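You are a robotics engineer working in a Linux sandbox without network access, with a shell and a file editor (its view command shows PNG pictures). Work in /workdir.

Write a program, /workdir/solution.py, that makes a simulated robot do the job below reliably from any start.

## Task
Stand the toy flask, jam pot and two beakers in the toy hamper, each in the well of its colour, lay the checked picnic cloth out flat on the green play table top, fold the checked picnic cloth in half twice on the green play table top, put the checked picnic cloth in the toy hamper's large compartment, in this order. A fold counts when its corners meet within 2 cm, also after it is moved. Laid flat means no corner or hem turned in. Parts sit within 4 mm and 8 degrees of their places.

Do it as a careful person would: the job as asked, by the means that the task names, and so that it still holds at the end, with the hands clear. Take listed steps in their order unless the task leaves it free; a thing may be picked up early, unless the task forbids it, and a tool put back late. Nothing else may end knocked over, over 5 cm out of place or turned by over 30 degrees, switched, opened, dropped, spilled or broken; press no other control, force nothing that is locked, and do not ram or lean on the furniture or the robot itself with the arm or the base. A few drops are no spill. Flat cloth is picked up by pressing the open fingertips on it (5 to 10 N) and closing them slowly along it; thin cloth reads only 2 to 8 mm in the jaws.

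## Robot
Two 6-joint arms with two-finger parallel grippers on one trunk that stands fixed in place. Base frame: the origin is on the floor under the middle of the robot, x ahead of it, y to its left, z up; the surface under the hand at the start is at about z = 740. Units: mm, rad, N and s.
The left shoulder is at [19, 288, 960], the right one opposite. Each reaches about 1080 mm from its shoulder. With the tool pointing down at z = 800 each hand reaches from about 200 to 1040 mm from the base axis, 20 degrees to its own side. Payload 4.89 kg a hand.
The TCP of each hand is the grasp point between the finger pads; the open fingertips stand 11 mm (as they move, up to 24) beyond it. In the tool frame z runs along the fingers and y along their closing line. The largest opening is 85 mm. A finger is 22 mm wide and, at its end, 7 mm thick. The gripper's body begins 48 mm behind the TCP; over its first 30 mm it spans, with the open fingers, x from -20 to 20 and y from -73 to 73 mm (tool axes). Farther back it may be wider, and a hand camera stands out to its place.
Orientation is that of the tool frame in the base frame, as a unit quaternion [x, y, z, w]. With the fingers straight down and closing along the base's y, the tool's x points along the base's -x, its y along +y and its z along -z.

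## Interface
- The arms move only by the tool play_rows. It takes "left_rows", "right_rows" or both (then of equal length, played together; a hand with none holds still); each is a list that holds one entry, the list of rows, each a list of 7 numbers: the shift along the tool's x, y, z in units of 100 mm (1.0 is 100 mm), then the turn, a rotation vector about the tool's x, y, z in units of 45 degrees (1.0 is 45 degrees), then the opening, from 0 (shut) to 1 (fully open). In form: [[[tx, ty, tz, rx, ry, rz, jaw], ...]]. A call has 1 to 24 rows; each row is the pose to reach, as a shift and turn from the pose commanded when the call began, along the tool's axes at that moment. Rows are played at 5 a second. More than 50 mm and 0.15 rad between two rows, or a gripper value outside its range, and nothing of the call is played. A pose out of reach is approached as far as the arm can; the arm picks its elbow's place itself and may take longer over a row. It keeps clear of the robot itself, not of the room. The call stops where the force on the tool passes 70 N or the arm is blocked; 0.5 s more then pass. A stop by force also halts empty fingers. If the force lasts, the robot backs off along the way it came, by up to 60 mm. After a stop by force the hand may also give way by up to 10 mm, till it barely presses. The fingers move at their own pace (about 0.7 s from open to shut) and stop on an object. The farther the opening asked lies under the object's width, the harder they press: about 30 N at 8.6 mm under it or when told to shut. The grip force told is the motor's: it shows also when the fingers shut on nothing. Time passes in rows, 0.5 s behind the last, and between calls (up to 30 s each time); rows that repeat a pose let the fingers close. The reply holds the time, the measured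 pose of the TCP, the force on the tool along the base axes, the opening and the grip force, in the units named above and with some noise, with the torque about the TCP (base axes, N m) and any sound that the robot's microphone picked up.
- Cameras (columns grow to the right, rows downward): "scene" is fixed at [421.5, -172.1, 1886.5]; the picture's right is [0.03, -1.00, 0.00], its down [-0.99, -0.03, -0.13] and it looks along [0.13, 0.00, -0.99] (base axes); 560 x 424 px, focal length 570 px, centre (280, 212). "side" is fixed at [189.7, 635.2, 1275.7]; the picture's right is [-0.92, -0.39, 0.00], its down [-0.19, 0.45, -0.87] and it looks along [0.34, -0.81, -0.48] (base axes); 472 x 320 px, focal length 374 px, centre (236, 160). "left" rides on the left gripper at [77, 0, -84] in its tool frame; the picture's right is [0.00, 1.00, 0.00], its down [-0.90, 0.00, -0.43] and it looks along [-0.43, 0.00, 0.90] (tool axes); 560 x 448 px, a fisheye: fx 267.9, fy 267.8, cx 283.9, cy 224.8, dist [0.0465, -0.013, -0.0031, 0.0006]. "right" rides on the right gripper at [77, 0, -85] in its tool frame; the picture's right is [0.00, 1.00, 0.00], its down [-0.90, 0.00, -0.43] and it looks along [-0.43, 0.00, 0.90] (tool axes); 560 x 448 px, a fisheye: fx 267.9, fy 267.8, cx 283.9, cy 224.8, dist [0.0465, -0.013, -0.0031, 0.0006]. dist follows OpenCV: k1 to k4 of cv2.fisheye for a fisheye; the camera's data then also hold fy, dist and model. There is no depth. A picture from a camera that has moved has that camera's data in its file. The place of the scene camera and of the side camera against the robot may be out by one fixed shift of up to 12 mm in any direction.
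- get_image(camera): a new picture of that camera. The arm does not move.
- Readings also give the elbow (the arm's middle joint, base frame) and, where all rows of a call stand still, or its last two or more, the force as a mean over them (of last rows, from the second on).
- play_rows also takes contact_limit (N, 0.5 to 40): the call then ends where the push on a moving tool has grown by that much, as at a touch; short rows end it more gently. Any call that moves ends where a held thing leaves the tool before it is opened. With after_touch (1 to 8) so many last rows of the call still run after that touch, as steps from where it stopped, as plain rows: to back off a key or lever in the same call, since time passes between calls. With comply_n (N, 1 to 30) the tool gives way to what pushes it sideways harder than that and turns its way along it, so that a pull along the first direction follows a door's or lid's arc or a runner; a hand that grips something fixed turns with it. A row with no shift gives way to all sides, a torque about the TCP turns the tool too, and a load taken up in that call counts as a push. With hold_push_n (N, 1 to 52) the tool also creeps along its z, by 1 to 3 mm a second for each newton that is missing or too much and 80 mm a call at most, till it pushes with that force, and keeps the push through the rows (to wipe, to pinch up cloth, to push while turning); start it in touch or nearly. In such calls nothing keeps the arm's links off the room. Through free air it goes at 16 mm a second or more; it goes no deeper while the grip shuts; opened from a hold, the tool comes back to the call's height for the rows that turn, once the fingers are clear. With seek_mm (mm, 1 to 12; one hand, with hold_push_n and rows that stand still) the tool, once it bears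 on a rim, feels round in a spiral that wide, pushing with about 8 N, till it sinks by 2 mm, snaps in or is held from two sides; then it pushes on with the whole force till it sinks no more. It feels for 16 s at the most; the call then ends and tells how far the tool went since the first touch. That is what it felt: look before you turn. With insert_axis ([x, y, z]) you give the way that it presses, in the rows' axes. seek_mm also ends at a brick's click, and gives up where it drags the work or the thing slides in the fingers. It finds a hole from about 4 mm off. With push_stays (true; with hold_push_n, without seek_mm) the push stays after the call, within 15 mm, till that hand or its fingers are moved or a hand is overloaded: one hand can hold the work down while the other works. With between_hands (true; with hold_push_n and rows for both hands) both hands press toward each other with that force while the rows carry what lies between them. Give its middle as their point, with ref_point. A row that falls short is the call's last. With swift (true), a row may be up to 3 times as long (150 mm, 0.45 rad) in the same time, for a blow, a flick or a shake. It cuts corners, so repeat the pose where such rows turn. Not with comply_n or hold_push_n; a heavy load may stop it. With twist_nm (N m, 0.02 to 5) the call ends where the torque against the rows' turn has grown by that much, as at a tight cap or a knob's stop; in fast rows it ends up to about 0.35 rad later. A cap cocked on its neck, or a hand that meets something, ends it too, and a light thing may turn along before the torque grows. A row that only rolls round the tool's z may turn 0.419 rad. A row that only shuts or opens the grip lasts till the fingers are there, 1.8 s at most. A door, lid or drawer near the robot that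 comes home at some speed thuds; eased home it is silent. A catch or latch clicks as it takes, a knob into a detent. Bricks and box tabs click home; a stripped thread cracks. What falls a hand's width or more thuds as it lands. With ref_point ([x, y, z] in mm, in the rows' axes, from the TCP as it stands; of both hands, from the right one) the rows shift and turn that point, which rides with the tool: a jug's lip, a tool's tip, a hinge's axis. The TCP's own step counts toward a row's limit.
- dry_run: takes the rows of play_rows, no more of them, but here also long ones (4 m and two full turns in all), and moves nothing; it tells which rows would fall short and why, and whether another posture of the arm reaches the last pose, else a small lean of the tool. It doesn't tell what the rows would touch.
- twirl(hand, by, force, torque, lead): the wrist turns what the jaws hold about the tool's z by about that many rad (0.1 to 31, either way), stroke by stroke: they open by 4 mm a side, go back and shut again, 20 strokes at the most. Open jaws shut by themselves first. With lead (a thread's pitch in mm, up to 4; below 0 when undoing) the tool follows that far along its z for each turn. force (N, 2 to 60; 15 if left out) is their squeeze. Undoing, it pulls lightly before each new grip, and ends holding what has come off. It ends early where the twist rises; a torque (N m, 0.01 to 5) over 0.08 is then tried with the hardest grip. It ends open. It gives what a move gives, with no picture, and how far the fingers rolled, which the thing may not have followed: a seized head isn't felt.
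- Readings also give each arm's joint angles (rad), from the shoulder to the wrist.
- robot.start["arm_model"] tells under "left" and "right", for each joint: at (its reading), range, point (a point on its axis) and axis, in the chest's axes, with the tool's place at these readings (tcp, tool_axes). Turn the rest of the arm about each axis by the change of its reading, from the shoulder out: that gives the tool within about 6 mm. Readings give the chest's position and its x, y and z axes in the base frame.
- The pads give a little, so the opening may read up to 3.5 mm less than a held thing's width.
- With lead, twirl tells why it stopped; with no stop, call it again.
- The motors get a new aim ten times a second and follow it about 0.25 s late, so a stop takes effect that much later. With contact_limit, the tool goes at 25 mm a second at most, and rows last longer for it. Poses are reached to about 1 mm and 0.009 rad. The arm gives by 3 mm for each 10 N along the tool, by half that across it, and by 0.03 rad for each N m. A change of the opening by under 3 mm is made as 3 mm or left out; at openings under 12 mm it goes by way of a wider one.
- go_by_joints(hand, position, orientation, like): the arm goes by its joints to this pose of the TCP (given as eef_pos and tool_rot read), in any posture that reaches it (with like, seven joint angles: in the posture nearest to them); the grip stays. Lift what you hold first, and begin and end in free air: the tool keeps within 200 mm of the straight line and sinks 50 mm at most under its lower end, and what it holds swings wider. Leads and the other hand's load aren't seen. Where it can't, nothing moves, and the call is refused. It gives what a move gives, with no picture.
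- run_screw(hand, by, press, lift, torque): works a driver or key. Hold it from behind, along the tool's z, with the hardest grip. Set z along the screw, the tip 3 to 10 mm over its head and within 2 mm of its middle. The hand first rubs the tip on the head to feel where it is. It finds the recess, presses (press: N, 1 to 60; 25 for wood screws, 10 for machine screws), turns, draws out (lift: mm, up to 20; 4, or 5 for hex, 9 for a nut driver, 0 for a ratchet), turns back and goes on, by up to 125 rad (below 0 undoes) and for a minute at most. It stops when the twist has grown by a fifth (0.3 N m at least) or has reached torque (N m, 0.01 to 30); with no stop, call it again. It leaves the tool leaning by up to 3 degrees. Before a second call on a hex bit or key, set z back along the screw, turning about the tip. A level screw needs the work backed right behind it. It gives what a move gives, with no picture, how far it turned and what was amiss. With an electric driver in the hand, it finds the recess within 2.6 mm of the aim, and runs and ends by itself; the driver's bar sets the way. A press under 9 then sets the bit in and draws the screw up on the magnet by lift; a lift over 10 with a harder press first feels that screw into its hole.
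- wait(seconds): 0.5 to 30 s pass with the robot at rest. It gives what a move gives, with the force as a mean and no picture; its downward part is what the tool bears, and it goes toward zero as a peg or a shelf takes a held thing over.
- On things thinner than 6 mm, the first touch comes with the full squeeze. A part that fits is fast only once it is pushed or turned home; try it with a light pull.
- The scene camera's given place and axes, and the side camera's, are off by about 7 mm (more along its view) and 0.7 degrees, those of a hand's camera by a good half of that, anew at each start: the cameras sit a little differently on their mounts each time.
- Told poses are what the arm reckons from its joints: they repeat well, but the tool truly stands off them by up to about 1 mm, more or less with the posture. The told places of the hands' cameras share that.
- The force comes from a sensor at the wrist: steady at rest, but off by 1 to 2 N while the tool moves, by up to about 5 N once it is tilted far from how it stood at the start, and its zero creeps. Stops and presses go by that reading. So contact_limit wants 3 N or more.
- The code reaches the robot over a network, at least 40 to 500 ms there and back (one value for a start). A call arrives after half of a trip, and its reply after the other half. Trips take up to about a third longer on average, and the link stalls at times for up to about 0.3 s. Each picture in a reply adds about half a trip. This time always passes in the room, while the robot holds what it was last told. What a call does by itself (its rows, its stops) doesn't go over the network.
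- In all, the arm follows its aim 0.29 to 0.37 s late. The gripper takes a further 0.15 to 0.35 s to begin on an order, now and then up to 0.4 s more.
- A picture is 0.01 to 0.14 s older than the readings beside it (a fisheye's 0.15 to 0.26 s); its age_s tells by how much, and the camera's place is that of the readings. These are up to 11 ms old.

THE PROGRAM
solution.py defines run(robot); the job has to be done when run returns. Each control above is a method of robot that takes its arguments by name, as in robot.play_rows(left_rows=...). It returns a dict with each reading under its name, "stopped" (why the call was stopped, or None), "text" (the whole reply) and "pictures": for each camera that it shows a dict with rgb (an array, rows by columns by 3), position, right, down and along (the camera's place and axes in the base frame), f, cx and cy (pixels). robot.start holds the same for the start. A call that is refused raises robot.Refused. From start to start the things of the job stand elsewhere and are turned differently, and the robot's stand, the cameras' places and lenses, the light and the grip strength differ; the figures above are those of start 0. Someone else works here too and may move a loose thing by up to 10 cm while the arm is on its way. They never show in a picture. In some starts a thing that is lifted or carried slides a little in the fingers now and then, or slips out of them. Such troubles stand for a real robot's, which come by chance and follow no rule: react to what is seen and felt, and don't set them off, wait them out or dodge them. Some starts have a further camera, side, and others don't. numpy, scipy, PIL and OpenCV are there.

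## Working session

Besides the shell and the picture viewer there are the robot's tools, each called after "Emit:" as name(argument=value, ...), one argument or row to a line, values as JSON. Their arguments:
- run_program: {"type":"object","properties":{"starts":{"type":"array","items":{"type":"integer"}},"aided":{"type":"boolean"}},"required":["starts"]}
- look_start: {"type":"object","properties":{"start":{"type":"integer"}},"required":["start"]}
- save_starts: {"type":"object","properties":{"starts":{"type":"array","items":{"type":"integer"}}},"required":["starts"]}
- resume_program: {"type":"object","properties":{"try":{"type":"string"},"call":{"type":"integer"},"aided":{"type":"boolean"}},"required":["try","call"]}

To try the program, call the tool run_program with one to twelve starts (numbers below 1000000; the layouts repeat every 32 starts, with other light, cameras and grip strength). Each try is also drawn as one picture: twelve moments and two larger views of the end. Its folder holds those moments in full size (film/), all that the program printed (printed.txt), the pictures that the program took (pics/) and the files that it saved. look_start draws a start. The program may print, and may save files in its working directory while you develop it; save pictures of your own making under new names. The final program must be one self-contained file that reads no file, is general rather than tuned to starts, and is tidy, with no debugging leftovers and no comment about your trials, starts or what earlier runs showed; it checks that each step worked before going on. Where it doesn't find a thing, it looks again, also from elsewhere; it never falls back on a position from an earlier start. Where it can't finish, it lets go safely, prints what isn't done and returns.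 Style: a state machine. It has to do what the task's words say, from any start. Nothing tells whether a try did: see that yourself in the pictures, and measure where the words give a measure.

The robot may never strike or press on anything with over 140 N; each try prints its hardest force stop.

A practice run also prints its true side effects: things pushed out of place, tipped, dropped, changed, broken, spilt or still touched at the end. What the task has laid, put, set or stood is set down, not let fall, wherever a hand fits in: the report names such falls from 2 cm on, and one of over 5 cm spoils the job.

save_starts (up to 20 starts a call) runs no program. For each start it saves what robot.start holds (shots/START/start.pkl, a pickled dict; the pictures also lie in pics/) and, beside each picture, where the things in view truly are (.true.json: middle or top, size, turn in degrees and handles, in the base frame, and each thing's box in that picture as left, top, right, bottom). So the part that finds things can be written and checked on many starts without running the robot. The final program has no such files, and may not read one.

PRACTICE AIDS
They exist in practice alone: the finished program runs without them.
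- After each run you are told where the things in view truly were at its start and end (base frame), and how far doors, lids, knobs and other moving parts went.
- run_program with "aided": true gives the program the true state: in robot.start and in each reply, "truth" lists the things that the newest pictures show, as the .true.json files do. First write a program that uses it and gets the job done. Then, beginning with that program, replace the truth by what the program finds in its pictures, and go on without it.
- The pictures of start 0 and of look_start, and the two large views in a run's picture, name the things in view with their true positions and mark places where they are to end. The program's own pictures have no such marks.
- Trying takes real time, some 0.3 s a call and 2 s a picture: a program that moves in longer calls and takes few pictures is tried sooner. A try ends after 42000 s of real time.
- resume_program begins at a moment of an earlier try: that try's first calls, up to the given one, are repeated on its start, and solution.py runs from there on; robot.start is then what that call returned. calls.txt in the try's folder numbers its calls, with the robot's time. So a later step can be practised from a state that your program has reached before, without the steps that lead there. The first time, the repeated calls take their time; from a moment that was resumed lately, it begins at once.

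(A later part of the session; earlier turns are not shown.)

```bash
cd /workdir/dev; sed -n 1,450p p6_job.py
```

```text
# ---------------------------------------------------------------------------------------- the job

class State(Enum):
    SURVEY = "find the table and the hamper"
    STAND_TOYS = "stand the toys in their wells"
    SEE_CLOTH = "see how the cloth lies"
    LAY_FLAT = "lay the cloth out flat"
    SMOOTH = "smooth the cloth"
    UNCURL = "turn a corner of the cloth out"
    FOLD_ONCE = "fold the cloth in half"
    SLIDE = "slide the folded cloth to the table's edge"
    FOLD_TWICE = "fold the cloth in half again"
    PACK = "put the cloth in the hamper"
    CHECK = "make sure that the hamper is packed"
    DONE = "done"


class HeldToy(namedtuple("HeldToy", "toy foot axis")):
    """A toy in the right hand: its foot and its axis in the tool's axes, from the tip."""

    @classmethod
    def of(cls, sighting, pose):
        return cls(sighting.toy, (sighting.level(0) - pose.tip) @ pose.rot, sighting.axis @ pose.rot)

    def seen_from(self, pose):
        axis = pose.rot @ self.axis
        return Sighting(self.toy, pose.tip + pose.rot @ self.foot + axis * self.toy.height / 2, axis)

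    def standing(self, foot, yaw, tilt=0.0):
        """The hand's pose, or poses, that hold the toy with its foot there, upright or tilted."""
        lean = np.arctan2(-self.axis[0], -self.axis[2])
        pose = Pose(foot, yaw, (lean - np.sign(lean) * tilt) * heading(yaw), 2 * self.toy.radius - 5)
        return pose.shifted(-pose.rot @ self.foot)

    def lying(self, spot, top_bearing):
        """The hand's pose, or poses, that lay the toy on its side at the spot."""
        return self.standing(spot + self.toy.radius * UP, wrap(top_bearing + np.pi * (self.axis[0] > 0)), np.pi / 2)


class Job:
    """The state machine: each state's method looks, acts once and returns the next state."""

    MOST_VISITS = {State.SURVEY: 5, State.STAND_TOYS: 24, State.SEE_CLOTH: 250, State.LAY_FLAT: 40, State.SMOOTH: 70,
                   State.UNCURL: 50, State.SLIDE: 30}
    MOST_TROUBLES_IN_A_ROW = 5
    TOY_CARRY_Z = TABLE_Z + 63

    def __init__(self, robot):
        self.arms = Arms(robot)
        self.first_views = [View(picture, np.zeros(6)) for name, picture in robot.start["pictures"].items() if name != "side"]
        self.room = self.cloth = self.cloth_place = None
        self.toy_taken_at = None
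        self.tried, self.shares, self.smoothed, self.uncurled = [], [], [], []
        self.folds_begun, self.cloth_steps_done = 0, 0
        self.overrun, self.lengths = -1.0, None
        self.visits = Counter()

    def work(self):
        state, troubles = State.SURVEY, Counter()
        while state is not State.DONE:
            self.visits[state] += 1
            if self.visits[state] > self.MOST_VISITS.get(state, 10) or troubles[state] >= self.MOST_TROUBLES_IN_A_ROW:
                break
            if state is not State.SEE_CLOTH: print("==", state.name)  #DBG
            try:
                troubles[state], state = 0, getattr(self, state.name.lower())()
            except Trouble as trouble:
                print(f"While trying to {state.value}: {trouble}")
                self.let_go()
                if state not in (State.SURVEY, State.STAND_TOYS):
                    troubles[state] += 1
                    state = State.SEE_CLOTH
        self.let_go()

    def steps_left(self):
        toys_stand = self.room and len(self.room.stood) == len(TOYS)
        cloth_steps = [State.LAY_FLAT, State.FOLD_ONCE, State.FOLD_TWICE, State.PACK]
        return [State.STAND_TOYS] * (not toys_stand) + cloth_steps[self.cloth_steps_done:]

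    # ------------------------------------------------------------------------------------ moving about

    def travel(self, goals, height=TRAVEL_Z):
        stations = self.room.way(self.arms.poses(), goals, height)
        if stations is None:
            raise Trouble("there is no free way for the hands")
        self.arms.move(*stations)

    def look_at(self, point, *viewpoint):
        self.travel({LEFT: PARKED[LEFT], RIGHT: self.room.viewpoint(point, *viewpoint)})
        return self.arms.look()

    def lift(self, hands, height, opening):
        """Opens the hands, so that neither finger sinks, and draws them back along their fingers."""
        poses = {hand: pose.but(opening=opening).shifted(max(opening - pose.opening, 0) / 2 * abs(pose.rot[2, 1]) * UP)
                 for hand, pose in self.arms.poses(hands).items()}
        with suppress(Trouble):
            self.arms.move(poses, {}, {hand: pose.shifted(-height * pose.rot[:, 2]) for hand, pose in poses.items()}, step=20)

    def let_go(self):
        """Puts down whatever the hands hold and takes them out of the way."""
        for step in (self.put_toy_back, self.put_cloth_down, self.open_hands, lambda: self.travel(PARKED)):
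            try:
                if self.room:
                    step()
            except Trouble as trouble:
                print(f"While letting go: {trouble}")

    def open_hands(self):
        shut = [hand for hand in HANDS if self.arms.asked[hand] < 40]
        if shut:
            self.lift(shut, 20, 44.0)

    # ------------------------------------------------------------------------------------ the room

    def survey(self):
        """Finds the table and the hamper, and from the wells how the right camera sits on its mount."""
        views, self.first_views = self.first_views or [self.arms.look(name) for name in ("scene", *HANDS)], None
        table = find_table(views)
        hampers = [(view, find_hamper(view, table)) for view in views] if table else []
        hampers = [(norm(view.position - at(found.origin, TABLE_Z)), found) for view, found in hampers if found]
        if not hampers:
            self.arms.move({hand: pose.shifted((-25, 25, 25)) for hand, pose in self.arms.poses().items()})
            raise Trouble("the table and the hamper are not in sight")
        self.room = room = Room(table, min(hampers, key=lambda entry: entry[0])[1])
        sights = []
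        for spot, distance, yaw in (((WELL_ROW_X, 0), 215, -0.4), ((WELL_ROW_X, 0), 215, 1.9), ((0, -60), 340, 1.57)):
            view = self.look_at(at(room.hamper.world(spot), WELL_RIM_Z), distance + 15 * (self.visits[State.SURVEY] - 1), yaw)
            room.hamper = find_hamper(view, table) or room.hamper
            sights.append((view, room.hamper))
        self.arms.mount_error, room.hamper = calibrate(sights, room.hamper)
        overview = self.look_at(at(table.world((-40, -100)), TABLE_Z), 440)
        closer = find_table([overview, *(view for view, _ in sights)])
        room.table = closer if closer and norm(closer.origin - table.origin) < 50 else table
        KEEP.update(cal=self.arms.mount_error, hamper=tuple(room.hamper))  #DBG
        return State.STAND_TOYS

    def follow_hamper(self, view):
        """Takes over the hamper's place from its wells, else from its outline; tells whether it was moved far."""
        room = self.room
        wells = {toy: find_well(view, toy, room.hamper) for toy in TOYS if toy not in room.stood}
        if all(found is None for found in wells.values()):
            wells = {toy: self.seat_of(toy, view) for toy in room.stood}
        shifts = [found[:2] - room.hamper.world(toy.well) for toy, found in wells.items() if found is not None]
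        print("hamper", np.round(shifts, 1).tolist())  #DBG
        if shifts:
            shift = np.median(shifts, axis=0)
            room.hamper = Frame(room.hamper.origin + shift * ramp(norm(shift), 0.0, 2.0), room.hamper.yaw)
            return False
        seen = find_hamper(view, room.table)
        if seen is None:
            raise Trouble("the hamper is not in sight")
        print("hamper outline", seen.origin - room.hamper.origin, np.degrees(seen.yaw - room.hamper.yaw).round(1))  #DBG
        moved = norm(seen.origin - room.hamper.origin) + 100 * abs(seen.yaw - room.hamper.yaw) > 8
        if moved:
            room.hamper = seen
        return moved

    # ------------------------------------------------------------------------------------ the toys

    def stand_toys(self):
        waiting = [toy for toy in TOYS if toy not in self.room.stood]
        if not waiting:
            return State.SEE_CLOTH
        toy = min(waiting, key=lambda toy: self.visits[toy] // 4)
        self.visits[toy] += 1
        if toy not in self.room.loose:
            self.search_toy(toy)
        elif self.room.loose[toy].upright:
            self.put_in_well(self.room.loose.pop(toy))
        else:
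            self.stand_up(self.room.loose.pop(toy))
        return State.STAND_TOYS

    def search_toy(self, wanted):
        """Looks from one place after another till the toy is seen, noting the other toys on the way."""
        room = self.room
        room.loose = {}
        for spot, yaw, aslant in (((20, -180), 1.57, 0.42), ((0, 0), 0.1, 0.1), ((40, -180), 0.0, 0.42), ((190, -40), 0.0, 0.3),
                                  ((-40, -420), 0.0, 0.3), ((180, -420), 0.0, 0.3), ((0, 0), 1.57, 0.42)):
            view = self.look_at(at(room.hamper.world(spot), WELL_RIM_Z), 330, yaw, aslant)
            if aslant < 0.2:
                self.follow_hamper(view)
                room.stood += [toy for toy in TOYS if toy not in room.stood and self.is_in_well(toy, view)]
            found = [find_toy(view, toy, room.table, room.hamper) for toy in TOYS if toy not in (*room.stood, *room.loose)]
            room.loose.update({sighting.toy: sighting for sighting in found if sighting})
            if wanted in (*room.stood, *room.loose):
                return
        raise Trouble(f"the {wanted.name} is not in sight")

    def seat_of(self, toy, view):
        """The toy's middle, if the view shows it standing in its well; else None."""
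        expected = self.room.in_well(toy)
        seen = expected.fitted(view, LEVEL_AXES)
        print("in well", toy.name, norm(seen.middle - expected.middle).round(1), round(seen.likeness(view, view.colour(toy.colour)), 2))  #DBG
        if norm(seen.middle - expected.middle) < 5 and seen.likeness(view, view.colour(toy.colour)) > 0.6:
            return seen.middle
        return None

    def is_in_well(self, toy, view):
        return self.seat_of(toy, view) is not None

    def toy_grip(self, sighting, purposes):
        """The best pose to take the toy in, and a function that gives the pose to put it down in once it is held.

        Each purpose gives a choice of such poses for a held toy; the first that can be served is taken.
        """
        room, toy = self.room, sighting.toy
        away = bearing(sighting.middle - ARM_BASE[RIGHT])
        turns = np.arange(-2.4, 2.5, 0.2) if sighting.upright else wrap(bearing(sighting.axis) - away + np.array([0, np.pi]))
        yaw, lean = (grid.ravel() for grid in np.meshgrid(away + turns, np.arange(-1.1, 1.11, 0.1)))
        grips = Pose(sighting.level(toy.grip_at), yaw, lean[:, None] * heading(yaw), 2 * toy.radius + 18)
        grips = grips.shifted((10 if sighting.upright else 6) * grips.rot[..., 2])
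        slack = np.minimum(room.slack(RIGHT, grips), room.slack(RIGHT, grips.shifted(70 * UP)))
        ideal = np.zeros(2) if sighting.upright else -np.pi / 4 * sighting.axis[:2]
        costs = 2 * norm(grips.lean - ideal) + 0.1 * np.abs(yaw - np.pi / 2) - ramp(slack, 0, 15)
        for places, index in product(purposes, sorted(np.flatnonzero(slack > 0), key=costs.__getitem__)[:80]):
            ends = places(HeldToy.of(sighting, grips[index]))
            free = np.minimum(room.slack(RIGHT, ends.shifted(4 * UP)), room.slack(RIGHT, ends.shifted(60 * UP))) > 0
            if free.any():
                return grips[index], lambda held: places(held)[tuple(np.argwhere(free)[0])]
        raise Trouble(f"the {toy.name} can't be reached")

    def take_toy(self, sighting, *purposes):
        """Takes the toy, looking again from above it and once more before the jaws shut."""
        arms, toy = self.arms, sighting.toy
        for _ in range(3):
            grip, place = self.toy_grip(sighting, purposes)
            self.travel({RIGHT: grip.shifted(UP * (toy.height - toy.grip_at + 35))})
            seen, sighting = sighting, find_toy(arms.look(), toy, self.room.table, self.room.hamper)
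            if sighting is None or sighting.upright != seen.upright:
                raise Trouble(f"the {toy.name} is not where it was")
            if norm(sighting.level(0) - seen.level(0)) < 5:
                break
        grip = grip.shifted(sighting.middle - seen.middle)
        touched = arms.move({RIGHT: grip.but(tip=at(grip.tip, arms.pose(RIGHT).tip[2] - 10))}, {RIGHT: grip}, contact_limit=6)
        view = arms.look()
        seen = sighting.fitted(view, LEVEL_AXES)
        print("take", toy.name, "lean %.1f" % norm(grip.lean), seen.middle - sighting.middle, round(seen.likeness(view, view.colour(toy.colour)), 2))  #DBG
        if touched or norm(seen.middle - sighting.middle) > 4 or seen.likeness(view, view.colour(toy.colour)) < 0.5:
            raise Trouble(f"the {toy.name} is not between the jaws")
        self.toy_taken_at = grip.but(opening=2 * toy.radius - 5)
        arms.move({RIGHT: self.toy_taken_at}, hold=2)
        if abs(arms.width(RIGHT) - 2 * toy.radius) > 3.8:
            raise Trouble(f"the jaws did not shut on the {toy.name}")
        return HeldToy.of(seen.fitted(arms.look(), LEVEL_AXES), arms.pose(RIGHT)), place

    def after_sliding(self, held, view):
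        """The held toy as it now sits in the jaws."""
        pose = self.arms.pose(RIGHT)
        seen = held.seen_from(pose).fitted(view, np.eye(3), pose.rot[:, 1])
        if seen.likeness(view, view.colour(held.toy.colour)) < 0.4:
            raise Trouble(f"the {held.toy.name} has shifted in the jaws")
        now = HeldToy.of(seen, pose)
        print("slid", now.foot - held.foot, (now.axis - held.axis)[0] * 57 // 1)  #DBG
        return now if norm((now.foot - held.foot) / (2.0, 2.0, 3.0)) > 1 else held

    def put_in_well(self, sighting):
        arms, room, toy = self.arms, self.room, sighting.toy
        turns = np.array([1.57, 1.3, 1.85, -1.57])
        held, place = self.take_toy(sighting, lambda held: held.standing(room.in_well(toy).level(0), room.hamper.yaw + turns))
        above = (self.TOY_CARRY_Z - HAMPER_FLOOR_Z) * UP
        for reach in (1.3, 2.6, 2.0):
            for _ in range(3):
                beside = place(held).shifted(above + at(48 * heading(room.hamper.yaw), 0))
                self.travel({RIGHT: room.reaching(RIGHT, beside)}, beside.tip[2])
                view = arms.look()
                if not self.follow_hamper(view):
                    break
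            held = self.after_sliding(held, view)
            if self.feel_for_well(place(held), above, reach):
                break
        else:
            raise Trouble(f"the {toy.name} does not go into its well")
        self.release_toy()
        if self.is_in_well(toy, arms.look()):
            room.stood.append(toy)

    def feel_for_well(self, seated, above, reach):
        """Lowers the toy gently, on the spot and then that far round it, till it sinks past the well's rim."""
        arms, rim = self.arms, (WELL_RIM_Z + 5 - HAMPER_FLOOR_Z) * UP
        arms.move({RIGHT: seated.shifted(above)}, {RIGHT: seated.shifted(rim + 4 * UP)}, step=25)
        for offset in (np.zeros(2), *reach * heading(np.arange(5) * 0.8 * np.pi + reach)):
            aim = seated.shifted(at(offset, 0))
            arms.move({RIGHT: aim.shifted(rim)}, {}, {RIGHT: aim.shifted(-6 * UP)}, step=5, contact_limit=4)
            print("set", arms.pose(RIGHT).tip - seated.tip)  #DBG
            if arms.pose(RIGHT).tip[2] < seated.tip[2] + 7:
                return True
            arms.move({RIGHT: aim.shifted(rim)})
        return False

    def stand_up(self, sighting):
        """Stands a fallen toy on a bare part of the table; where that is out of reach, first lays it more handily."""
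        room = self.room
        view = self.look_at(sighting.middle, 260)
        sighting = find_toy(view, sighting.toy, room.table, room.hamper)
        if sighting is None or sighting.upright:
            return
        grid = Map(room.table, TABLE_HALF - 20, 5.0)
        bare = np.pad(view.sample([view.green], grid.points)[0] > 0.5, 1).astype(np.uint8)
        spots = grid.points[::5, ::5][cv2.distanceTransform(bare, cv2.DIST_L2, 3)[1:-1:5, 1:-1:5] * grid.pitch > 55]
        spots = spots[np.argsort(norm(spots - sighting.middle) + norm(spots[:, :2] - HANDY_PLACE))[:12], None]
        yaws = np.array([0.0, 0.6, -0.6, 1.2, -1.2, 1.8, -1.8, 2.4, -2.4])
        homeward = bearing(ARM_BASE[RIGHT] - sighting.middle) + yaws[:5]
        held, place = self.take_toy(sighting, lambda held: held.standing(spots, yaws), lambda held: held.lying(spots, homeward))
        self.travel({RIGHT: place(held).shifted(25 * UP)})
        self.toy_taken_at = place(self.after_sliding(held, self.arms.look()))
        self.put_toy_back()

    def put_toy_back(self):
        place, self.toy_taken_at = self.toy_taken_at, None
        if place and self.arms.width(RIGHT) > place.opening + 1:
            if norm((self.arms.pose(RIGHT).tip - place.tip)[:2]) > 15:
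                self.travel({RIGHT: place.shifted(20 * UP)}, TRAVEL_Z + 15)
            self.arms.move({RIGHT: place.shifted(6 * UP)}, {RIGHT: place.shifted(-8 * UP)}, step=5, contact_limit=4)
            self.release_toy()

    def release_toy(self):
        self.toy_taken_at = None
        pose = self.arms.pose(RIGHT).but(opening=self.arms.width(RIGHT) + 9)
        self.arms.move({RIGHT: pose}, {}, {RIGHT: pose.shifted(60 * UP)}, step=25)

    # ------------------------------------------------------------------------------------ handling the cloth

    def see_cloth(self):
        """Looks at the cloth and chooses the step that its shape calls for."""
        room = self.room
        self.cloth = cloth = self.find_cloth(360 if self.folds_begun else 440)
        if self.folds_begun == 2 and room.hamper.beyond(HAMPER_HALF, cloth.centre) < 0:
            return State.CHECK
        for folds in range(self.folds_begun, 0, -1):
            if self.is_folded(cloth, folds) and (self.cloth_steps_done > folds or self.is_neat(cloth, folds)):
                self.cloth_steps_done = 1 + folds
                ready = self.strip().overhang.min() > self.overhang - 5 and self.is_lined_up()
                return (State.FOLD_TWICE, State.PACK)[folds - 1] if ready else State.SLIDE
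        self.folds_begun, self.cloth_steps_done = 0, 0
        return self.flattening_step()

    def find_cloth(self, distance):
        """The cloth as it lies now, seen whole from above."""
        room = self.room
        for spot in room.table.world([(-40, -150), (0, 130), (100, -250), (-150, -250), (150, 200)]):
            for _ in range(3):
                view = self.look_at(at(spot if self.cloth_place is None else self.cloth_place, TABLE_Z), distance)
                room.table = find_near_edge(view, room.table)
                cloth = Cloth(view, room.table, room.hamper)
                self.cloth_place = cloth.centre if cloth.seen else None
                print("SEE", TS(), *(("share %.2f" % cloth.share, cloth.whole, cloth.sides.round(), "unev %.1f" % cloth.unevenness) if cloth.seen else ()))  #DBG
                if not cloth.seen or cloth.whole:
                    break
                distance += 40
            if cloth.seen:
                return cloth
        raise Trouble("the cloth is not in sight")

    def look_beside(self):
        """A second view from a little beside the last one, to tell heights by."""
        poses = self.arms.pose(RIGHT).shifted(at(90 * heading(np.pi * np.array([0.5, -0.5, 1.0, 0.0])), 0))
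        self.travel({RIGHT: poses[np.argmax(np.minimum(self.room.slack(RIGHT, poses), 2 * Room.SPARE))]})
        return self.arms.look()

    def holding(self):
        return [hand for hand in HANDS if self.arms.asked[hand] == 0 and self.arms.width(hand) > 0.4]

    def reach_cloth(self, poses):
        """Takes the hands to the cloth and, if it lies spread or folded, makes sure that it is still there."""
        self.travel(poses)
        if self.cloth.unevenness < 14 and self.cloth.has_moved(self.arms.look()):
            raise Trouble("the cloth has been moved")

    def pinch(self, grips, push, upright=False):
        """Presses the open fingertips on the cloth and shuts them slowly, so that a ridge rises between them.

        For a ridge that stays upright, the jaws clamp it only once the fingertips are just off the table.
        """
        arms = self.arms
        self.reach_cloth(poses_of(grips))
        for wider in (0, 8, 16):
            opening = wider + float(max(grip.pose.opening for grip in grips.values()))
            if wider:
                arms.move(*({hand: grip.pose.but(opening=opening).shifted(rise * UP) for hand, grip in grips.items()}
                            for rise in (10, 10, 0)))
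            openings = [opening] * 5 + list(np.linspace(opening, 12, int(opening) // 6)[1:]) + [0.0] * 2 * (not upright)
            now = arms.poses(grips)
            with suppress(Trouble):
                arms.move(*({hand: now[hand].but(opening=jaw).shifted(grip.shift * (1 - jaw / opening))
                             for hand, grip in grips.items()} for jaw in openings), hold_push_n=push + wider / 4)
            W = [arms.width(hand) for hand in grips]  #DBG
            eased = {hand: pose.shifted((2 + ARM_GIVE * push) * UP) for hand, pose in arms.poses(grips).items()}
            with suppress(Trouble):
                arms.move(eased, {hand: pose.but(opening=0.0) for hand, pose in eased.items()}, step=3, hold=1)
            print("pinched", W, [(hand[0], arms.width(hand), round(arms.pose(hand).tip[2] - 740, 1), round(float(norm(grips[hand].pose.lean)), 1)) for hand in grips])  #DBG
            grips = {hand: grip for hand, grip in grips.items() if hand not in self.holding()}
            if not grips:
                return
        raise Trouble("the pinch missed the cloth")

    def carry(self, stations, step, **options):
        self.arms.move(*stations, step=step, hold=1, **options)
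        if len(self.holding()) < len(stations[0]):
            raise Trouble("the cloth has slipped out of the jaws")

    def open_out(self, outward, stroke):
        """Opens the jaws while they press on the cloth, which spreads the ridge; the hands give way outward."""
        poses, openings = self.arms.poses(outward), np.array([13, 13, 13, 13, 13, 20, 27, 34, 41, 48, 48])
        stations = [{hand: pose.but(opening=jaw).shifted(at(stroke * jaw / openings[-1] * heading(outward[hand]), 0))
                     for hand, pose in poses.items()} for jaw in openings]
        self.arms.move(stations[0], hold=1)
        self.arms.move(*stations[1:], hold_push_n=5)
        print("opened", [(round(self.arms.pose(h).tip[2] - 740, 1), self.arms.readings[h + "_contact_force"][2]) for h in outward])  #DBG
        self.lift(outward, 40, openings[-1])

    def lay(self, plan):
        self.arms.move(*plan.lay[:-1], step=30)
        self.arms.move(plan.lay[-1], step=8)
        SNAP(self, "laid")  #DBG
        outward = {hand: grip.outward + plan.swing for hand, grip in plan.grips.items()}
        self.tried = [np.array([plan.lay[-1][hand].tip[:2] + 60 * heading(way) for hand, way in outward.items()])]
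        self.cloth_place = plan.goal.world((-CLOTH_SIDE / 2, 0))
        self.smoothed, self.uncurled = [], []
        self.open_out(outward, CORNER_HOLD.stroke)

    def put_cloth_down(self):
        """Lowers lifted cloth onto the table; a hand that has lost its hold goes along."""
        arms, room = self.arms, self.room
        for attempt in range(3):
            poses = arms.poses()
            tips = np.array([poses[hand].tip for hand in self.holding()]).reshape(-1, 3)
            if np.all(tips[:, 2] < TABLE_Z + 25):
                return
            ways = ([{hand: room.reaching(hand, poses[hand].shifted(shift)) for hand in HANDS if arms.asked[hand] == 0}
                     for shift in shifts] for shifts in room.ways_down(tips))
            for stations in islice((way for way in ways if room.is_clear(poses, way)), attempt, attempt + 1):
                self.cloth_place = next(iter(stations[-1].values())).tip[:2]
                with suppress(Trouble):
                    arms.move(*stations, step=25)

    # ------------------------------------------------------------------------------------ laying it flat

    def lay_flat(self):
        cloth = self.cloth
        self.shares.append(cloth.share)
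        stuck = len(self.shares) > 3 and max(self.shares[-3:]) < min(self.shares[-4] + 0.05, 0.85)
        best = (-np.inf,)
        choices = [(promise - self.drawbacks(corners), corners) for promise, corners in self.choices(cloth, stuck)]
        for promise, corners in sorted(choices, key=lambda choice: -choice[0]):
            if promise > best[0]:
                for plan in self.spreading_plans(cloth, corners):
                    best = max(best, (promise - 0.25 * plan.cost, plan, corners), key=lambda entry: entry[0])
```

```bash
cd /workdir/dev; sed -n 450,890p p6_job.py
```

```text
                    best = max(best, (promise - 0.25 * plan.cost, plan, corners), key=lambda entry: entry[0])
        if len(best) == 1:
            raise Trouble("no corner of the cloth can be reached")
        _, plan, corners = best
        print("CHOSE", [(TID(k.point), int(np.degrees(k.angle)), round(k.sureness, 1)) for k in corners], "d %d" % norm(corners[0].point - corners[-1].point), "merit %.1f cost %.1f swing %.1f lead %d" % (best[0], plan.cost, plan.swing, np.degrees(plan.goal.yaw)), "out", [int(np.degrees(wrap(g.outward + plan.swing - plan.goal.yaw))) for g in plan.grips.values()], "of", [(TID(k.point), round(k.sureness, 1)) for k in cloth.corners if k.sureness > .2 or TID(k.point) != "-"])  #DBG
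        self.tried.append(np.array([corner.point for corner in corners]))
        self.pinch(plan.grips, 6)
        self.carry(plan.carry[:1], 38)
        if cloth.share < 0.75:
            self.shake(plan.grips, plan.goal.yaw - plan.swing)
        self.carry(plan.carry[1:], 38)
        if len(corners) == 1:
            self.shares = []
        elif not self.is_taut_hem(corners):
            plan = self.stretch(plan, corners)
        self.lay(plan)
        return State.SEE_CLOTH

    def is_true_hem(self, corners):
        return corners[1].sureness > 0.5 or self.cloth.share > 0.75

    def is_taut_hem(self, corners):
        """Two corners have no slack between them if they are a side's length apart, or nearly so on smoothed cloth."""
        least = 0.87 if self.cloth.share > 0.85 else 0.97
        return norm(corners[0].point - corners[1].point) > least * CLOTH_SIDE and corners[1].sureness > 0.5

    def is_wide(self, cloth):
        """Small ripples spoil the folds, so at first the outline has to hold the whole area of the cloth."""
        return cloth.share > 1.005 - 0.015 * ramp(self.visits[State.LAY_FLAT], 8, 20)

    def is_flat(self, cloth):
        """The outline is the whole square out to its corners, and no stripe is missing along any side."""
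        return (self.is_wide(cloth) and cloth.unevenness < 15 and not self.turned_corners(cloth) and np.all(np.abs(cloth.sides - CLOTH_SIDE) < 11)
                and all(cloth.stripes_along(side)[1][-1] > CLOTH_SIDE - 1 for side in range(4)))

    def turned_corners(self, cloth, least=9.5):
        """The corners of the outline's box that the cloth falls short of by that much."""
        return [corner for corner in cloth.box if -cloth.depth(corner) > least]

    def choices(self, cloth, stuck):
        """Corners to take, singly or in pairs with the truer one first, each choice with how much it promises.

        Hung by one corner, a heap comes down as a kite with its side corners tucked under. Hung by its apex and a
        shoulder, the kite comes down with a whole hem showing, and hung by the ends of that hem it comes down flat.
        """
        doubled = cloth.share < 0.6 and cloth.unevenness < 26
        for corner in cloth.corners:
            yield 0.15 + 0.6 * corner.sureness + norm(corner.point - cloth.centre) / 600 - 0.8 * ramp(cloth.share, 0.4, 0.5), (corner,)
        if stuck or doubled:
            return
        length, shoulders = cloth.shoulders()
        for apex, shoulder, width in shoulders:
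            yield ramp(length / CLOTH_SIDE, 1.0, 1.17) * (1.3 + width / 200), (apex, shoulder)
        for pair in permutations(cloth.corners, 2):
            other, surer = sorted(pair, key=lambda corner: corner.sureness)
            span = norm(surer.point - other.point) / CLOTH_SIDE
            if 0.55 < span < 1.1:
                trust = 1.0 + surer.sureness + 0.8 * other.sureness + 0.5 * ramp(span, 0.93, 0.99)
                yield cloth.hem_between(*pair) * ramp(span, 0.35, 0.9) * trust, (surer, other)

    def drawbacks(self, corners):
        """What speaks against a choice: it has just been made, or it holds corners that are turned in.

        The table's edge combs out only the hem that trails, so the hems of a spread cloth take turns at that.
        """
        spread = self.cloth.share > 0.8
        repeats = sum(len(points) == len(corners) and all(norm(points - corner.point).min() < 45 + 25 * spread for corner in corners)
                      for points in self.tried)
        turned = sum(norm(corner.point - point) < 45 for corner, point in product(corners, self.turned_corners(self.cloth)))
        return 1.1 * repeats + 0.5 * turned if spread else 0.6 * repeats

    def spreading_plans(self, cloth, corners):
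        room, origin = self.room, np.mean([corner.point for corner in corners], axis=0)
        if len(corners) == 1:
            start, hold = Frame(origin, bearing(-corners[0].sides.sum(axis=0))), CORNER_HOLD
        else:
            line = corners[0].point - corners[1].point
            start = Frame(origin, bearing(left_of(line) * (1 if left_of(line) @ (origin - cloth.centre) > 0 else -1)))
            span = max(norm(line), CLOTH_SIDE)
            hold = hem_hold(span, 0.0, start.local(corners[0].point)[1], self.is_true_hem(corners))
            if not self.is_taut_hem(corners):
                hold = hold._replace(widen=span - norm(line), dip=0.0)
        for order in permutations(corners):
            sites = {hand: corner_sites(cloth, corner, room.hamper, start.yaw, len(corners) == 2)
                     for hand, corner in zip((RIGHT, LEFT), order)}
            plan = room.plan_on_table(room.grips(sites, CORNER_PINCH), start, hold)
            if plan:
                yield plan

    def shake(self, hands, lead):
        """Shakes the hanging cloth, well above the toys, so that its bunches fall open."""
        poses = self.arms.poses(hands)
        for rise, way in product((90, 40), (-1, 1)):
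            low, high = ({hand: self.room.reaching(hand, pose.shifted(shift)) for hand, pose in poses.items()}
                         for shift in (rise * UP, at(way * 70 * heading(lead), rise + 80)))
            if self.room.is_clear(self.arms.poses(), [low, high]):
                SNAP(self, "unshaken")  #DBG
                self.carry([low], 38)
                self.carry([high, high, low, low] * 3 + [high, low] * 3 + [low] * 2, 130, swift=True)
                self.carry([poses], 20)
                SNAP(self, "shaken")  #DBG
                return

    def stretch(self, plan, corners):
        """Draws the hands apart till the held edge is taut, which tells its length, and plans anew how to lay it."""
        arms, room, poses = self.arms, self.room, self.arms.poses()
        line = poses[LEFT].tip - poses[RIGHT].tip
        for span, left_part in product(CLOTH_SIDE * np.array([1.16, 1.05, 0.95, 0.85]), (0.5, 0.2, 0.8)):
            wider = unit(line) * max(span - norm(line), 0)
            apart = {hand: room.reaching(hand, poses[hand].shifted(wider * part))
                     for hand, part in zip(HANDS, (left_part, left_part - 1))}
            if room.is_clear(poses, [apart]):
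                break
        else:
            raise Trouble("there is no room to stretch the cloth")
        closer = {hand: pose.shifted(-SIDE[hand] * 8 * unit(line)) for hand, pose in poses.items()}
        if room.is_clear(poses, [closer]):
            arms.move(closer)
        taut = arms.move(apart, step=4, contact_limit=3.5)
        poses = arms.poses()
        line, middle = poses[LEFT].tip - poses[RIGHT].tip, (poses[LEFT].tip + poses[RIGHT].tip) / 2
        print("stretched", taut, int(norm(line)), int(span), [arms.width(hand) for hand in HANDS]); SNAP(self, "taut")  #DBG
        if len(self.holding()) < 2 or not taut and norm(line) > 1.1 * CLOTH_SIDE:
            raise Trouble("the hands do not hold one edge of the cloth")
        arms.move({hand: pose.shifted(-SIDE[hand] * 4 * unit(line)) for hand, pose in poses.items()})
        grips = {hand: Grip(arms.pose(hand), grip.outward + plan.swing) for hand, grip in plan.grips.items()}
        start = Frame(middle[:2] + 20 * heading(plan.goal.yaw), plan.goal.yaw)
        span = norm(line) + sum(10 + 3 * grip.draw for grip in plan.grips.values())
        surer_side = left_of(heading(plan.goal.yaw - plan.swing)) @ (corners[0].point - corners[1].point)
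        hold = hem_hold(span, 0.0, surer_side, self.is_true_hem(corners))._replace(lead=plan.goal.yaw, keenness=0.25)
        if better := room.plan_on_table([grips], start, hold):
            self.carry(better.carry, 30)
            return better
        excess = max(norm(plan.lay[0][LEFT].tip - plan.lay[0][RIGHT].tip) - norm(line) + 8, 0)
        lay = [shifted(station, {hand: -SIDE[hand] * excess / 2 * unit(line) for hand in HANDS}) for station in plan.lay]
        if not room.is_clear(arms.poses(), lay):
            raise Trouble("there is no room to lay the cloth")
        return plan._replace(lay=lay)

    def flaws(self):
        """The sides of a spread cloth that are yet to be drawn taut, each as its two ends and a shift for the whole.

        Ridges shorten a side. A hem at the table's edge is drawn in by the opposite side.
        """
        cloth, table = self.cloth, self.room.table
        if cloth.share < 0.78 or cloth.unevenness > 32:
            return []
        ends = np.stack([cloth.tips, np.roll(cloth.tips, -1, axis=0)], axis=1)
        lengths = np.clip(norm(ends[:, 1] - ends[:, 0]), cloth.sides - 4, cloth.sides)
        flaws = [(ends[side], np.zeros(2)) for side in np.argsort(lengths) if lengths[side] < CLOTH_SIDE - (9 if self.is_wide(cloth) else 4)]
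        if table.local(cloth.outline)[:, 0].min() < 4 - TABLE_HALF[0]:
            flaws.insert(0, (ends[table.local(ends.mean(axis=1))[:, 0].argmax()], 30 * heading(table.yaw)))
        return [flaw for flaw in flaws if sum(norm(flaw[0].mean(axis=0) - place) < 80 for place in self.smoothed) < 2]

    def curls(self):
        """The corners of a spread cloth that fall short and are yet to be swept out."""
        if self.cloth.share < 0.85 or self.cloth.unevenness > 32:
            return []
        return [corner for corner in self.turned_corners(self.cloth, 6.0)
                if all(norm(corner - place) > 80 for place in self.uncurled)]

    def flattening_step(self):
        if self.flaws():
            return State.SMOOTH
        if self.curls():
            return State.UNCURL
        self.cloth_steps_done = int(self.is_flat(self.cloth))
        return State.FOLD_ONCE if self.cloth_steps_done else State.LAY_FLAT

    def smooth(self):
        """Presses a fingertip on each end of a side, or else of a line farther in, and draws the two apart."""
        (one, other), shift = self.flaws()[0]
        cloth, middle, along = self.cloth, (one + other) / 2, unit(other - one)
        self.smoothed.append(middle)
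        for inset in (16, 40, 70, 100):
            line = middle + inset * unit(cloth.centre - middle) + np.arange(-170, 171)[:, None] * along
            line = line[[cloth.depth(point) > 0 for point in line]]
            stroke = max(CLOTH_SIDE + 8 - len(line), 8) / 2 * along
            if found := self.strokes(line[[9, -10]], (shift - stroke, shift + stroke)):
                poses, apart = found
                self.reach_cloth(poses)
                self.arms.move(*[poses] * 6, apart, step=3, hold=1, hold_push_n=5)
                print("pulled", [TID(p) for p in (one, other)], int(norm(other - one)), inset, int(norm(shift)), [(round(self.arms.pose(h).tip[2] - 740, 1), round(float(norm(poses[h].lean)), 1)) for h in HANDS])  #DBG
                self.lift(HANDS, 40, 0.0)
                return State.SEE_CLOTH
        return self.flattening_step()

    def uncurl(self):
        """Sweeps a fingertip out to a corner, just above the cloth, which turns a curl over, and presses that flat."""
        corner = self.curls()[0]
        self.uncurled.append(corner)
        outward = unit(corner - self.cloth.centre)
        found = self.strokes([corner - 58 * outward], [52 * outward])
        if not found:
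            return self.flattening_step()
        above, ends = found
        self.reach_cloth(above)
        low, ends = (shifted(station, dict.fromkeys(HANDS, -3.5 * UP)) for station in (above, ends))
        self.arms.move(low, {}, ends, step=5, hold=1)
        if self.room.table.beyond(TABLE_HALF, corner) < 0:
            self.arms.move(ends, hold=6, hold_push_n=5)
        print("swept", TID(corner - 8 * outward), int(-self.cloth.depth(corner)), [(round(self.arms.pose(h).tip[2] - 740, 1), round(float(norm(ends[h].lean)), 1)) for h in ends])  #DBG
        self.lift(ends, 40, 0.0)
        return State.SEE_CLOTH

    def strokes(self, spots, shifts):
        """Poses of shut fingertips just above one or two spots of the cloth and their poses after the shifts, or None."""
        room, line = self.room, bearing(spots[1] - spots[0] if len(spots) == 2 else shifts[0])
        sites = [[Site(at(spot, TABLE_Z + 8), line + skew, 0.2 * abs(skew)) for skew in (0, -0.8, 0.8, 1.57)] for spot in spots]
        ways = [grips for hands in permutations(HANDS, len(spots)) for grips in room.grips(dict(zip(hands, sites)), 0.0)]
        for poses in map(poses_of, sorted(ways, key=lambda grips: sum(grip.cost for grip in grips.values()))):
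            ends = {hand: room.reaching(hand, poses[hand].shifted(at(shift, 0))) for hand, shift in zip(poses, shifts)}
            if room.is_clear({**PARKED, **poses}, [ends]) and room.way(self.arms.poses(), poses, TRAVEL_Z):
                return poses, ends
        return None

    # ------------------------------------------------------------------------------------ folding and packing

    def fold_once(self):
        """Lifts the cloth by a ridge along one of its middle lines, so that its halves hang together, and lays it."""
        plans = []
        for left, right in zip(self.cloth.middles, np.roll(self.cloth.middles, 2, axis=0)):
            start, inward = Frame((left + right) / 2, bearing(left_of(right - left))), 15 * unit(right - left)
            sites = [[Site(at(spot, TABLE_Z + 8), start.yaw, 0.0)] for spot in (left + inward, right - inward)]
            ways = [way for order in permutations(sites) for way in self.room.grips(dict(zip(HANDS, order)), FOLD_PINCH)]
            plans.append(self.room.plan_on_table(ways, start, FOLD_HOLD))
        plan = min(filter(None, plans), key=lambda plan: plan.cost, default=None)
        if plan is None:
            return State.LAY_FLAT
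        print("plan cost %.1f swing %.1f lead %d" % (plan.cost, plan.swing, np.degrees(plan.goal.yaw)), plan.goal.origin, "end leans", [round(float(norm(p.lean)), 1) for p in plan.lay[-1].values()])  #DBG
        self.pinch(plan.grips, 8, upright=True)
        self.carry(plan.carry[:1], 22)
        self.carry(plan.carry[1:], 22)
        self.folds_begun, self.cloth_place = 1, plan.goal.world((-CLOTH_SIDE / 4, 0))
        self.arms.move(*plan.lay, step=21)
        self.lift(HANDS, 35, 30.0)
        return State.SEE_CLOTH

    def is_folded(self, cloth, folds):
        """Layers that lie askew on each other make the outline larger than its share of the cloth's sides."""
        parts = np.roll([1.0, 0.5, 1.0, 0.5], cloth.sides.argmax()) if folds == 1 else 0.5
        excess = cloth.sides / parts - CLOTH_SIDE
        overhangs = self.room.table.beyond(TABLE_HALF, cloth.box).max() > 0
        return (cloth.unevenness < (24 if overhangs else 18) and excess.max() < (24 if folds == 1 else 34)
                and excess.min() > (-90 if overhangs else -28 if folds == 1 else -46))

    def is_neat(self, cloth, folds):
        """A fresh fold is held to a closer outline, and may not bulge as it does where a layer has been left behind."""
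        bulge = cloth.bulge(self.look_beside(), 2 if folds == 1 else 40)
        print("neat", folds, round(float(bulge), 1))  #DBG
        if folds == 1:
            return bulge < 12.5 and cloth.unevenness < 14
        return bulge < 8.5 and cloth.unevenness < 12 and cloth.sides.max() < 159.5

    @property
    def overhang(self):
        """How far the end that is taken next may stand out over the table's edge without drooping much."""
        return FOLD_OVERHANG if self.cloth_steps_done == 3 else OPEN_END_OVERHANG

    def cloth_frame(self):
        """The frame in the middle of the folded cloth, with x away from the end that is taken next, and its half size."""
        box = self.cloth.box
        halves = side_middles(box) - box.mean(axis=0)
        ahead = np.argmax((self.cloth_steps_done == 2) * norm(halves) + 0.1 * halves @ heading(self.room.table.yaw))
        return Frame(box.mean(axis=0), bearing(halves[ahead])), norm(halves[[ahead, ahead - 1]])

    def next_route(self, strip):
        """The cost and the stations of the next step for cloth that lies so, and how far it is drawn in on the way."""
        room = self.room
        if self.cloth_steps_done == 3:
            place = Frame(room.table.local(room.compartment.origin), room.hamper.yaw - room.table.yaw)
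            return *room.stations(partial(strip.packing, place)), 0
        for drawn in (0, 50, 95):
            cost, route = room.stations(partial(strip.folding, drawn))
            if cost < 1.5:
                break
        return cost + drawn / 250, route, drawn

    def strip(self):
        """The folded cloth in the table's frame. An overhanging end doesn't show well, so it goes by the earlier lengths."""
        seen = Strip.of(self.room.table.local(self.cloth.box))
        if self.lengths is None or seen.overhang.max() < -3:
            return seen
        return seen._replace(near=seen.far + unit(seen.near - seen.far) * self.lengths[:, None])

    def is_lined_up(self):
        """The cloth lies square to the near edge with its end close by, at a place that suits the next step."""
        strip = self.strip()
        short = (self.overhang - strip.overhang.mean(), 0)
        print("edge", self.room.table.world((-250, 0)), "overhang", strip.overhang, self.lengths)  #DBG
        return (abs(self.cloth_frame()[0].yaw - self.room.table.yaw) < 0.12 and short[0] < 50
                and strip.overhang.max() < (-3 if self.lengths is None else self.overhang + 4.5)
                and self.next_route(strip._replace(near=strip.near - short, far=strip.far - short))[0] < 2)

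    def slide(self):
        """Lines the folded cloth up with the near edge; once it is, pushes its end out as far as it bears itself."""
        room, strip = self.room, self.strip()
        start, half = self.cloth_frame()
        if self.is_lined_up():
            self.lengths = norm(strip.far - strip.near)
            start = start._replace(yaw=room.table.yaw + bearing(left_of(strip.near[1] - strip.near[0])))
            places = [room.table.local(start.origin) - (self.overhang - self.overrun - strip.overhang.mean(), 0)]
        else:
            if self.lengths is not None:
                self.overrun = float(np.clip(strip.overhang.mean() - self.overhang, 0, 3))
            self.lengths = None
            corners = (half + (0, 4)) * list(product((-1, 1), repeat=2)) + (half[0] - self.overhang - TABLE_HALF[0], 0)
            costs = {y: self.next_route(Strip.of(corners + (0, y)))[0] for y in (0, -20, 15, 30, -40, -70, -110, -150)}
            places = [(half[0] + 12 - TABLE_HALF[0], y) for y in sorted(costs, key=lambda y: costs[y] + abs(y) / 300)
                      if costs[y] < 2]
        stations, place = self.sliding_plan(start, half[0] - 50 if self.cloth_steps_done == 2 else 0, places)
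        print("slide", np.array(place), start.origin - room.table.world(place), round(float(start.yaw), 2), [" ".join("%d" % round(10 * norm(s[h].lean)) for s in stations) for h in stations[0]])  #DBG
        self.reach_cloth({hand: pose.shifted(2 * UP) for hand, pose in stations[0].items()})
        self.arms.move(*[stations[0]] * 5, *stations, step=14 if self.lengths is None else 7, hold=1, hold_push_n=7)
        self.cloth_place = room.table.world((half[0] - TABLE_HALF[0], place[1]))
        self.lift(stations[0], 30, 65.0)
        return State.SEE_CLOTH

    def sliding_plan(self, start, spread, places):
        """The stations of the best slide to one of the places, and that place; with no spread one hand does it."""
        room, plans = self.room, []
        for place, beside in product(places, (0, 35) if spread else (0,)):
            spots, goal = list({(-spread, beside), (spread, beside)}), Frame(room.table.world(place), room.table.yaw)
            for yaw in (start.yaw, start.yaw - 2 * np.pi * np.sign(start.yaw) / len(spots)):
                plans += [(*way, place) for way in room.slides(spots, start._replace(yaw=yaw), goal)]
            if any(cost < 1.5 for cost, *_ in plans):
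                break
        if not plans:
            raise Trouble("the cloth is out of the hands' reach")
        return min(plans, key=lambda plan: plan[0])[1:]

    def scoop(self, route):
        """Takes the overhanging end by its side edges, close to the table; on a miss the hands go back the way they came."""
        arms, ahead = self.arms, at(heading(self.room.table.yaw), 0)
        above, beside = (shifted(station, dict.fromkeys(HANDS, -6 * ahead)) for station in route.enter[:2])
        print("slant", [(round(float(norm(p.lean)), 1), round(float(np.arcsin(unit(p.lean) @ ahead[:2])), 2), round(float(p.yaw), 1)) for p in above.values()])  #DBG
        self.reach_cloth(above)
        if arms.move(beside, step=6, contact_limit=5):
            arms.move(above, step=8)
            raise Trouble("a finger has come down on the table's edge")
        shifts = {hand: self.feel_edge(hand, route.enter[1][hand], ahead) for hand in HANDS}
        beside, under, *shut = (shifted(station, shifts) for station in (*route.enter[1:], *route.shut))
        arms.move(beside, under, step=6)
        PICS(self, "under")  #DBG
        self.lengths = None
        arms.move(*shut, hold=2)
        PICS(self, "shut")  #DBG
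        if min(map(arms.width, HANDS)) < (1.4 if self.cloth_steps_done == 2 else 2.5):
            with suppress(Trouble):
                arms.move(*shut[::-1], under)
            arms.move(under, beside, above, step=8)
            raise Trouble("the jaws have missed a layer of the cloth")

    def feel_edge(self, hand, pose, ahead):
        """The shift that puts the hand's lower finger as close to the table's edge as the pose means it to be."""
        gap = GRIP_OFF_EDGE - FINGER_HALF_WIDTH
        touched = self.arms.move({hand: pose.shifted((gap + 7) * ahead)}, step=1.2, hold=1, contact_limit=4)
        reached = (self.arms.pose(hand).tip - pose.tip) @ ahead
        print("felt", hand, touched, "x %.1f off %.1f" % (self.arms.pose(hand).tip[0] + 11, reached - gap), self.arms.readings[hand + "_contact_force"])  #DBG
        shift = np.clip(reached - gap - 0.5, -6, 5) * touched * ahead
        self.arms.move({hand: pose.shifted(shift)})
        return shift

    def release(self, leave, hands):
        leave = [{hand: station[hand] for hand in hands} for station in leave]
        with suppress(Trouble):
            self.arms.move(leave[0], hold=2)
        self.arms.move(leave[1], {}, {}, *leave[2:], step=8)

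    def fold_twice(self):
        """Turns the near end over onto the far one, looking halfway where the far corners have slid to.

        A finger that is drawn out would drag the cloth along, so the other hand holds or pins it meanwhile.
        """
        table, strip = self.room.table, self.strip()
        _, route, drawn = self.next_route(strip)
        self.scoop(route)
        self.carry(route.lift, 15)
        expected = -drawn * heading(table.yaw)
        shifts = dict(zip(HANDS, at(self.cloth.slid(self.arms.look(), table.world(strip.far), expected) - expected, 0)))
        print("up", drawn, TS())  #DBG
        self.folds_begun = 2
        self.cloth_place = table.world(strip.far.mean(axis=0) - (drawn + CLOTH_SIDE / 4, 0))
        land, leave, pin = ([shifted(station, shifts) for station in part] for part in (route.land, route.leave, route.pin))
        self.carry(land, 15)
        PICS(self, "down")  #DBG
        self.release(leave, [LEFT])
        PICS(self, "half")  #DBG
        above, close, pressing = ({LEFT: station[LEFT]} for station in pin)
        self.arms.move(above, close, step=14)
        self.arms.move(pressing, step=2.5, contact_limit=4)
        print("pin", round(self.arms.pose(LEFT).tip[2] - 740, 1), self.arms.readings["left_contact_force"])  #DBG
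        self.release(leave, [RIGHT])
        self.arms.move(above, step=14)
        return State.SEE_CLOTH

    def pack(self):
        """Lifts the cloth by its last fold, which leaves the corners undisturbed, and lays it in the hamper."""
        self.see_hamper()
        cost, route, _ = self.next_route(self.strip())
        if np.isinf(cost):
            raise Trouble("there is no free way into the hamper")
        self.scoop(route)
        self.carry(route.lift[:1] * 3 + route.lift[1:-1], 16)
        self.carry(route.lift[-1:] * 2, 22)
        self.cloth_place = self.room.compartment.origin
        self.carry(route.land, 15)
        PICS(self, "down")  #DBG
        self.release(route.leave, HANDS)
        return State.CHECK

    def see_hamper(self):
        for _ in range(3):
            view = self.look_at(at(self.room.hamper.origin, HAMPER_FLOOR_Z), 300)
            if not self.follow_hamper(view):
                break
        return view

    def check(self):
        room, view = self.room, self.see_hamper()
        room.stood = [toy for toy in TOYS if room.in_well(toy).likeness(view, view.colour(toy.colour)) > 0.35]
        cloth = Cloth(view, room.table, room.hamper, HAMPER_FLOOR_Z + 6)
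        print("END", TS(), [round(room.in_well(toy).likeness(view, view.colour(toy.colour)), 2) for toy in TOYS], *(("share %.2f" % cloth.share, cloth.sides.round(), "unev %.1f" % cloth.unevenness, room.compartment.local(cloth.centre)) if cloth.seen else ()))  #DBG
        if len(room.stood) < len(TOYS):
            return State.STAND_TOYS
        inside = cloth.seen and room.compartment.beyond(COMPARTMENT_HALF, cloth.outline).max() < 8
        if inside and self.is_folded(cloth, 2) and cloth.bulge(self.look_beside(), 40) < 10:
            self.cloth_steps_done = 4
            return State.DONE
        self.folds_begun = 0
        return State.SEE_CLOTH


def run(robot):
    job = Job(robot)
    job.work()
    if job.steps_left():
        print("Not done: " + "; ".join(step.value for step in job.steps_left()) + ".")
```

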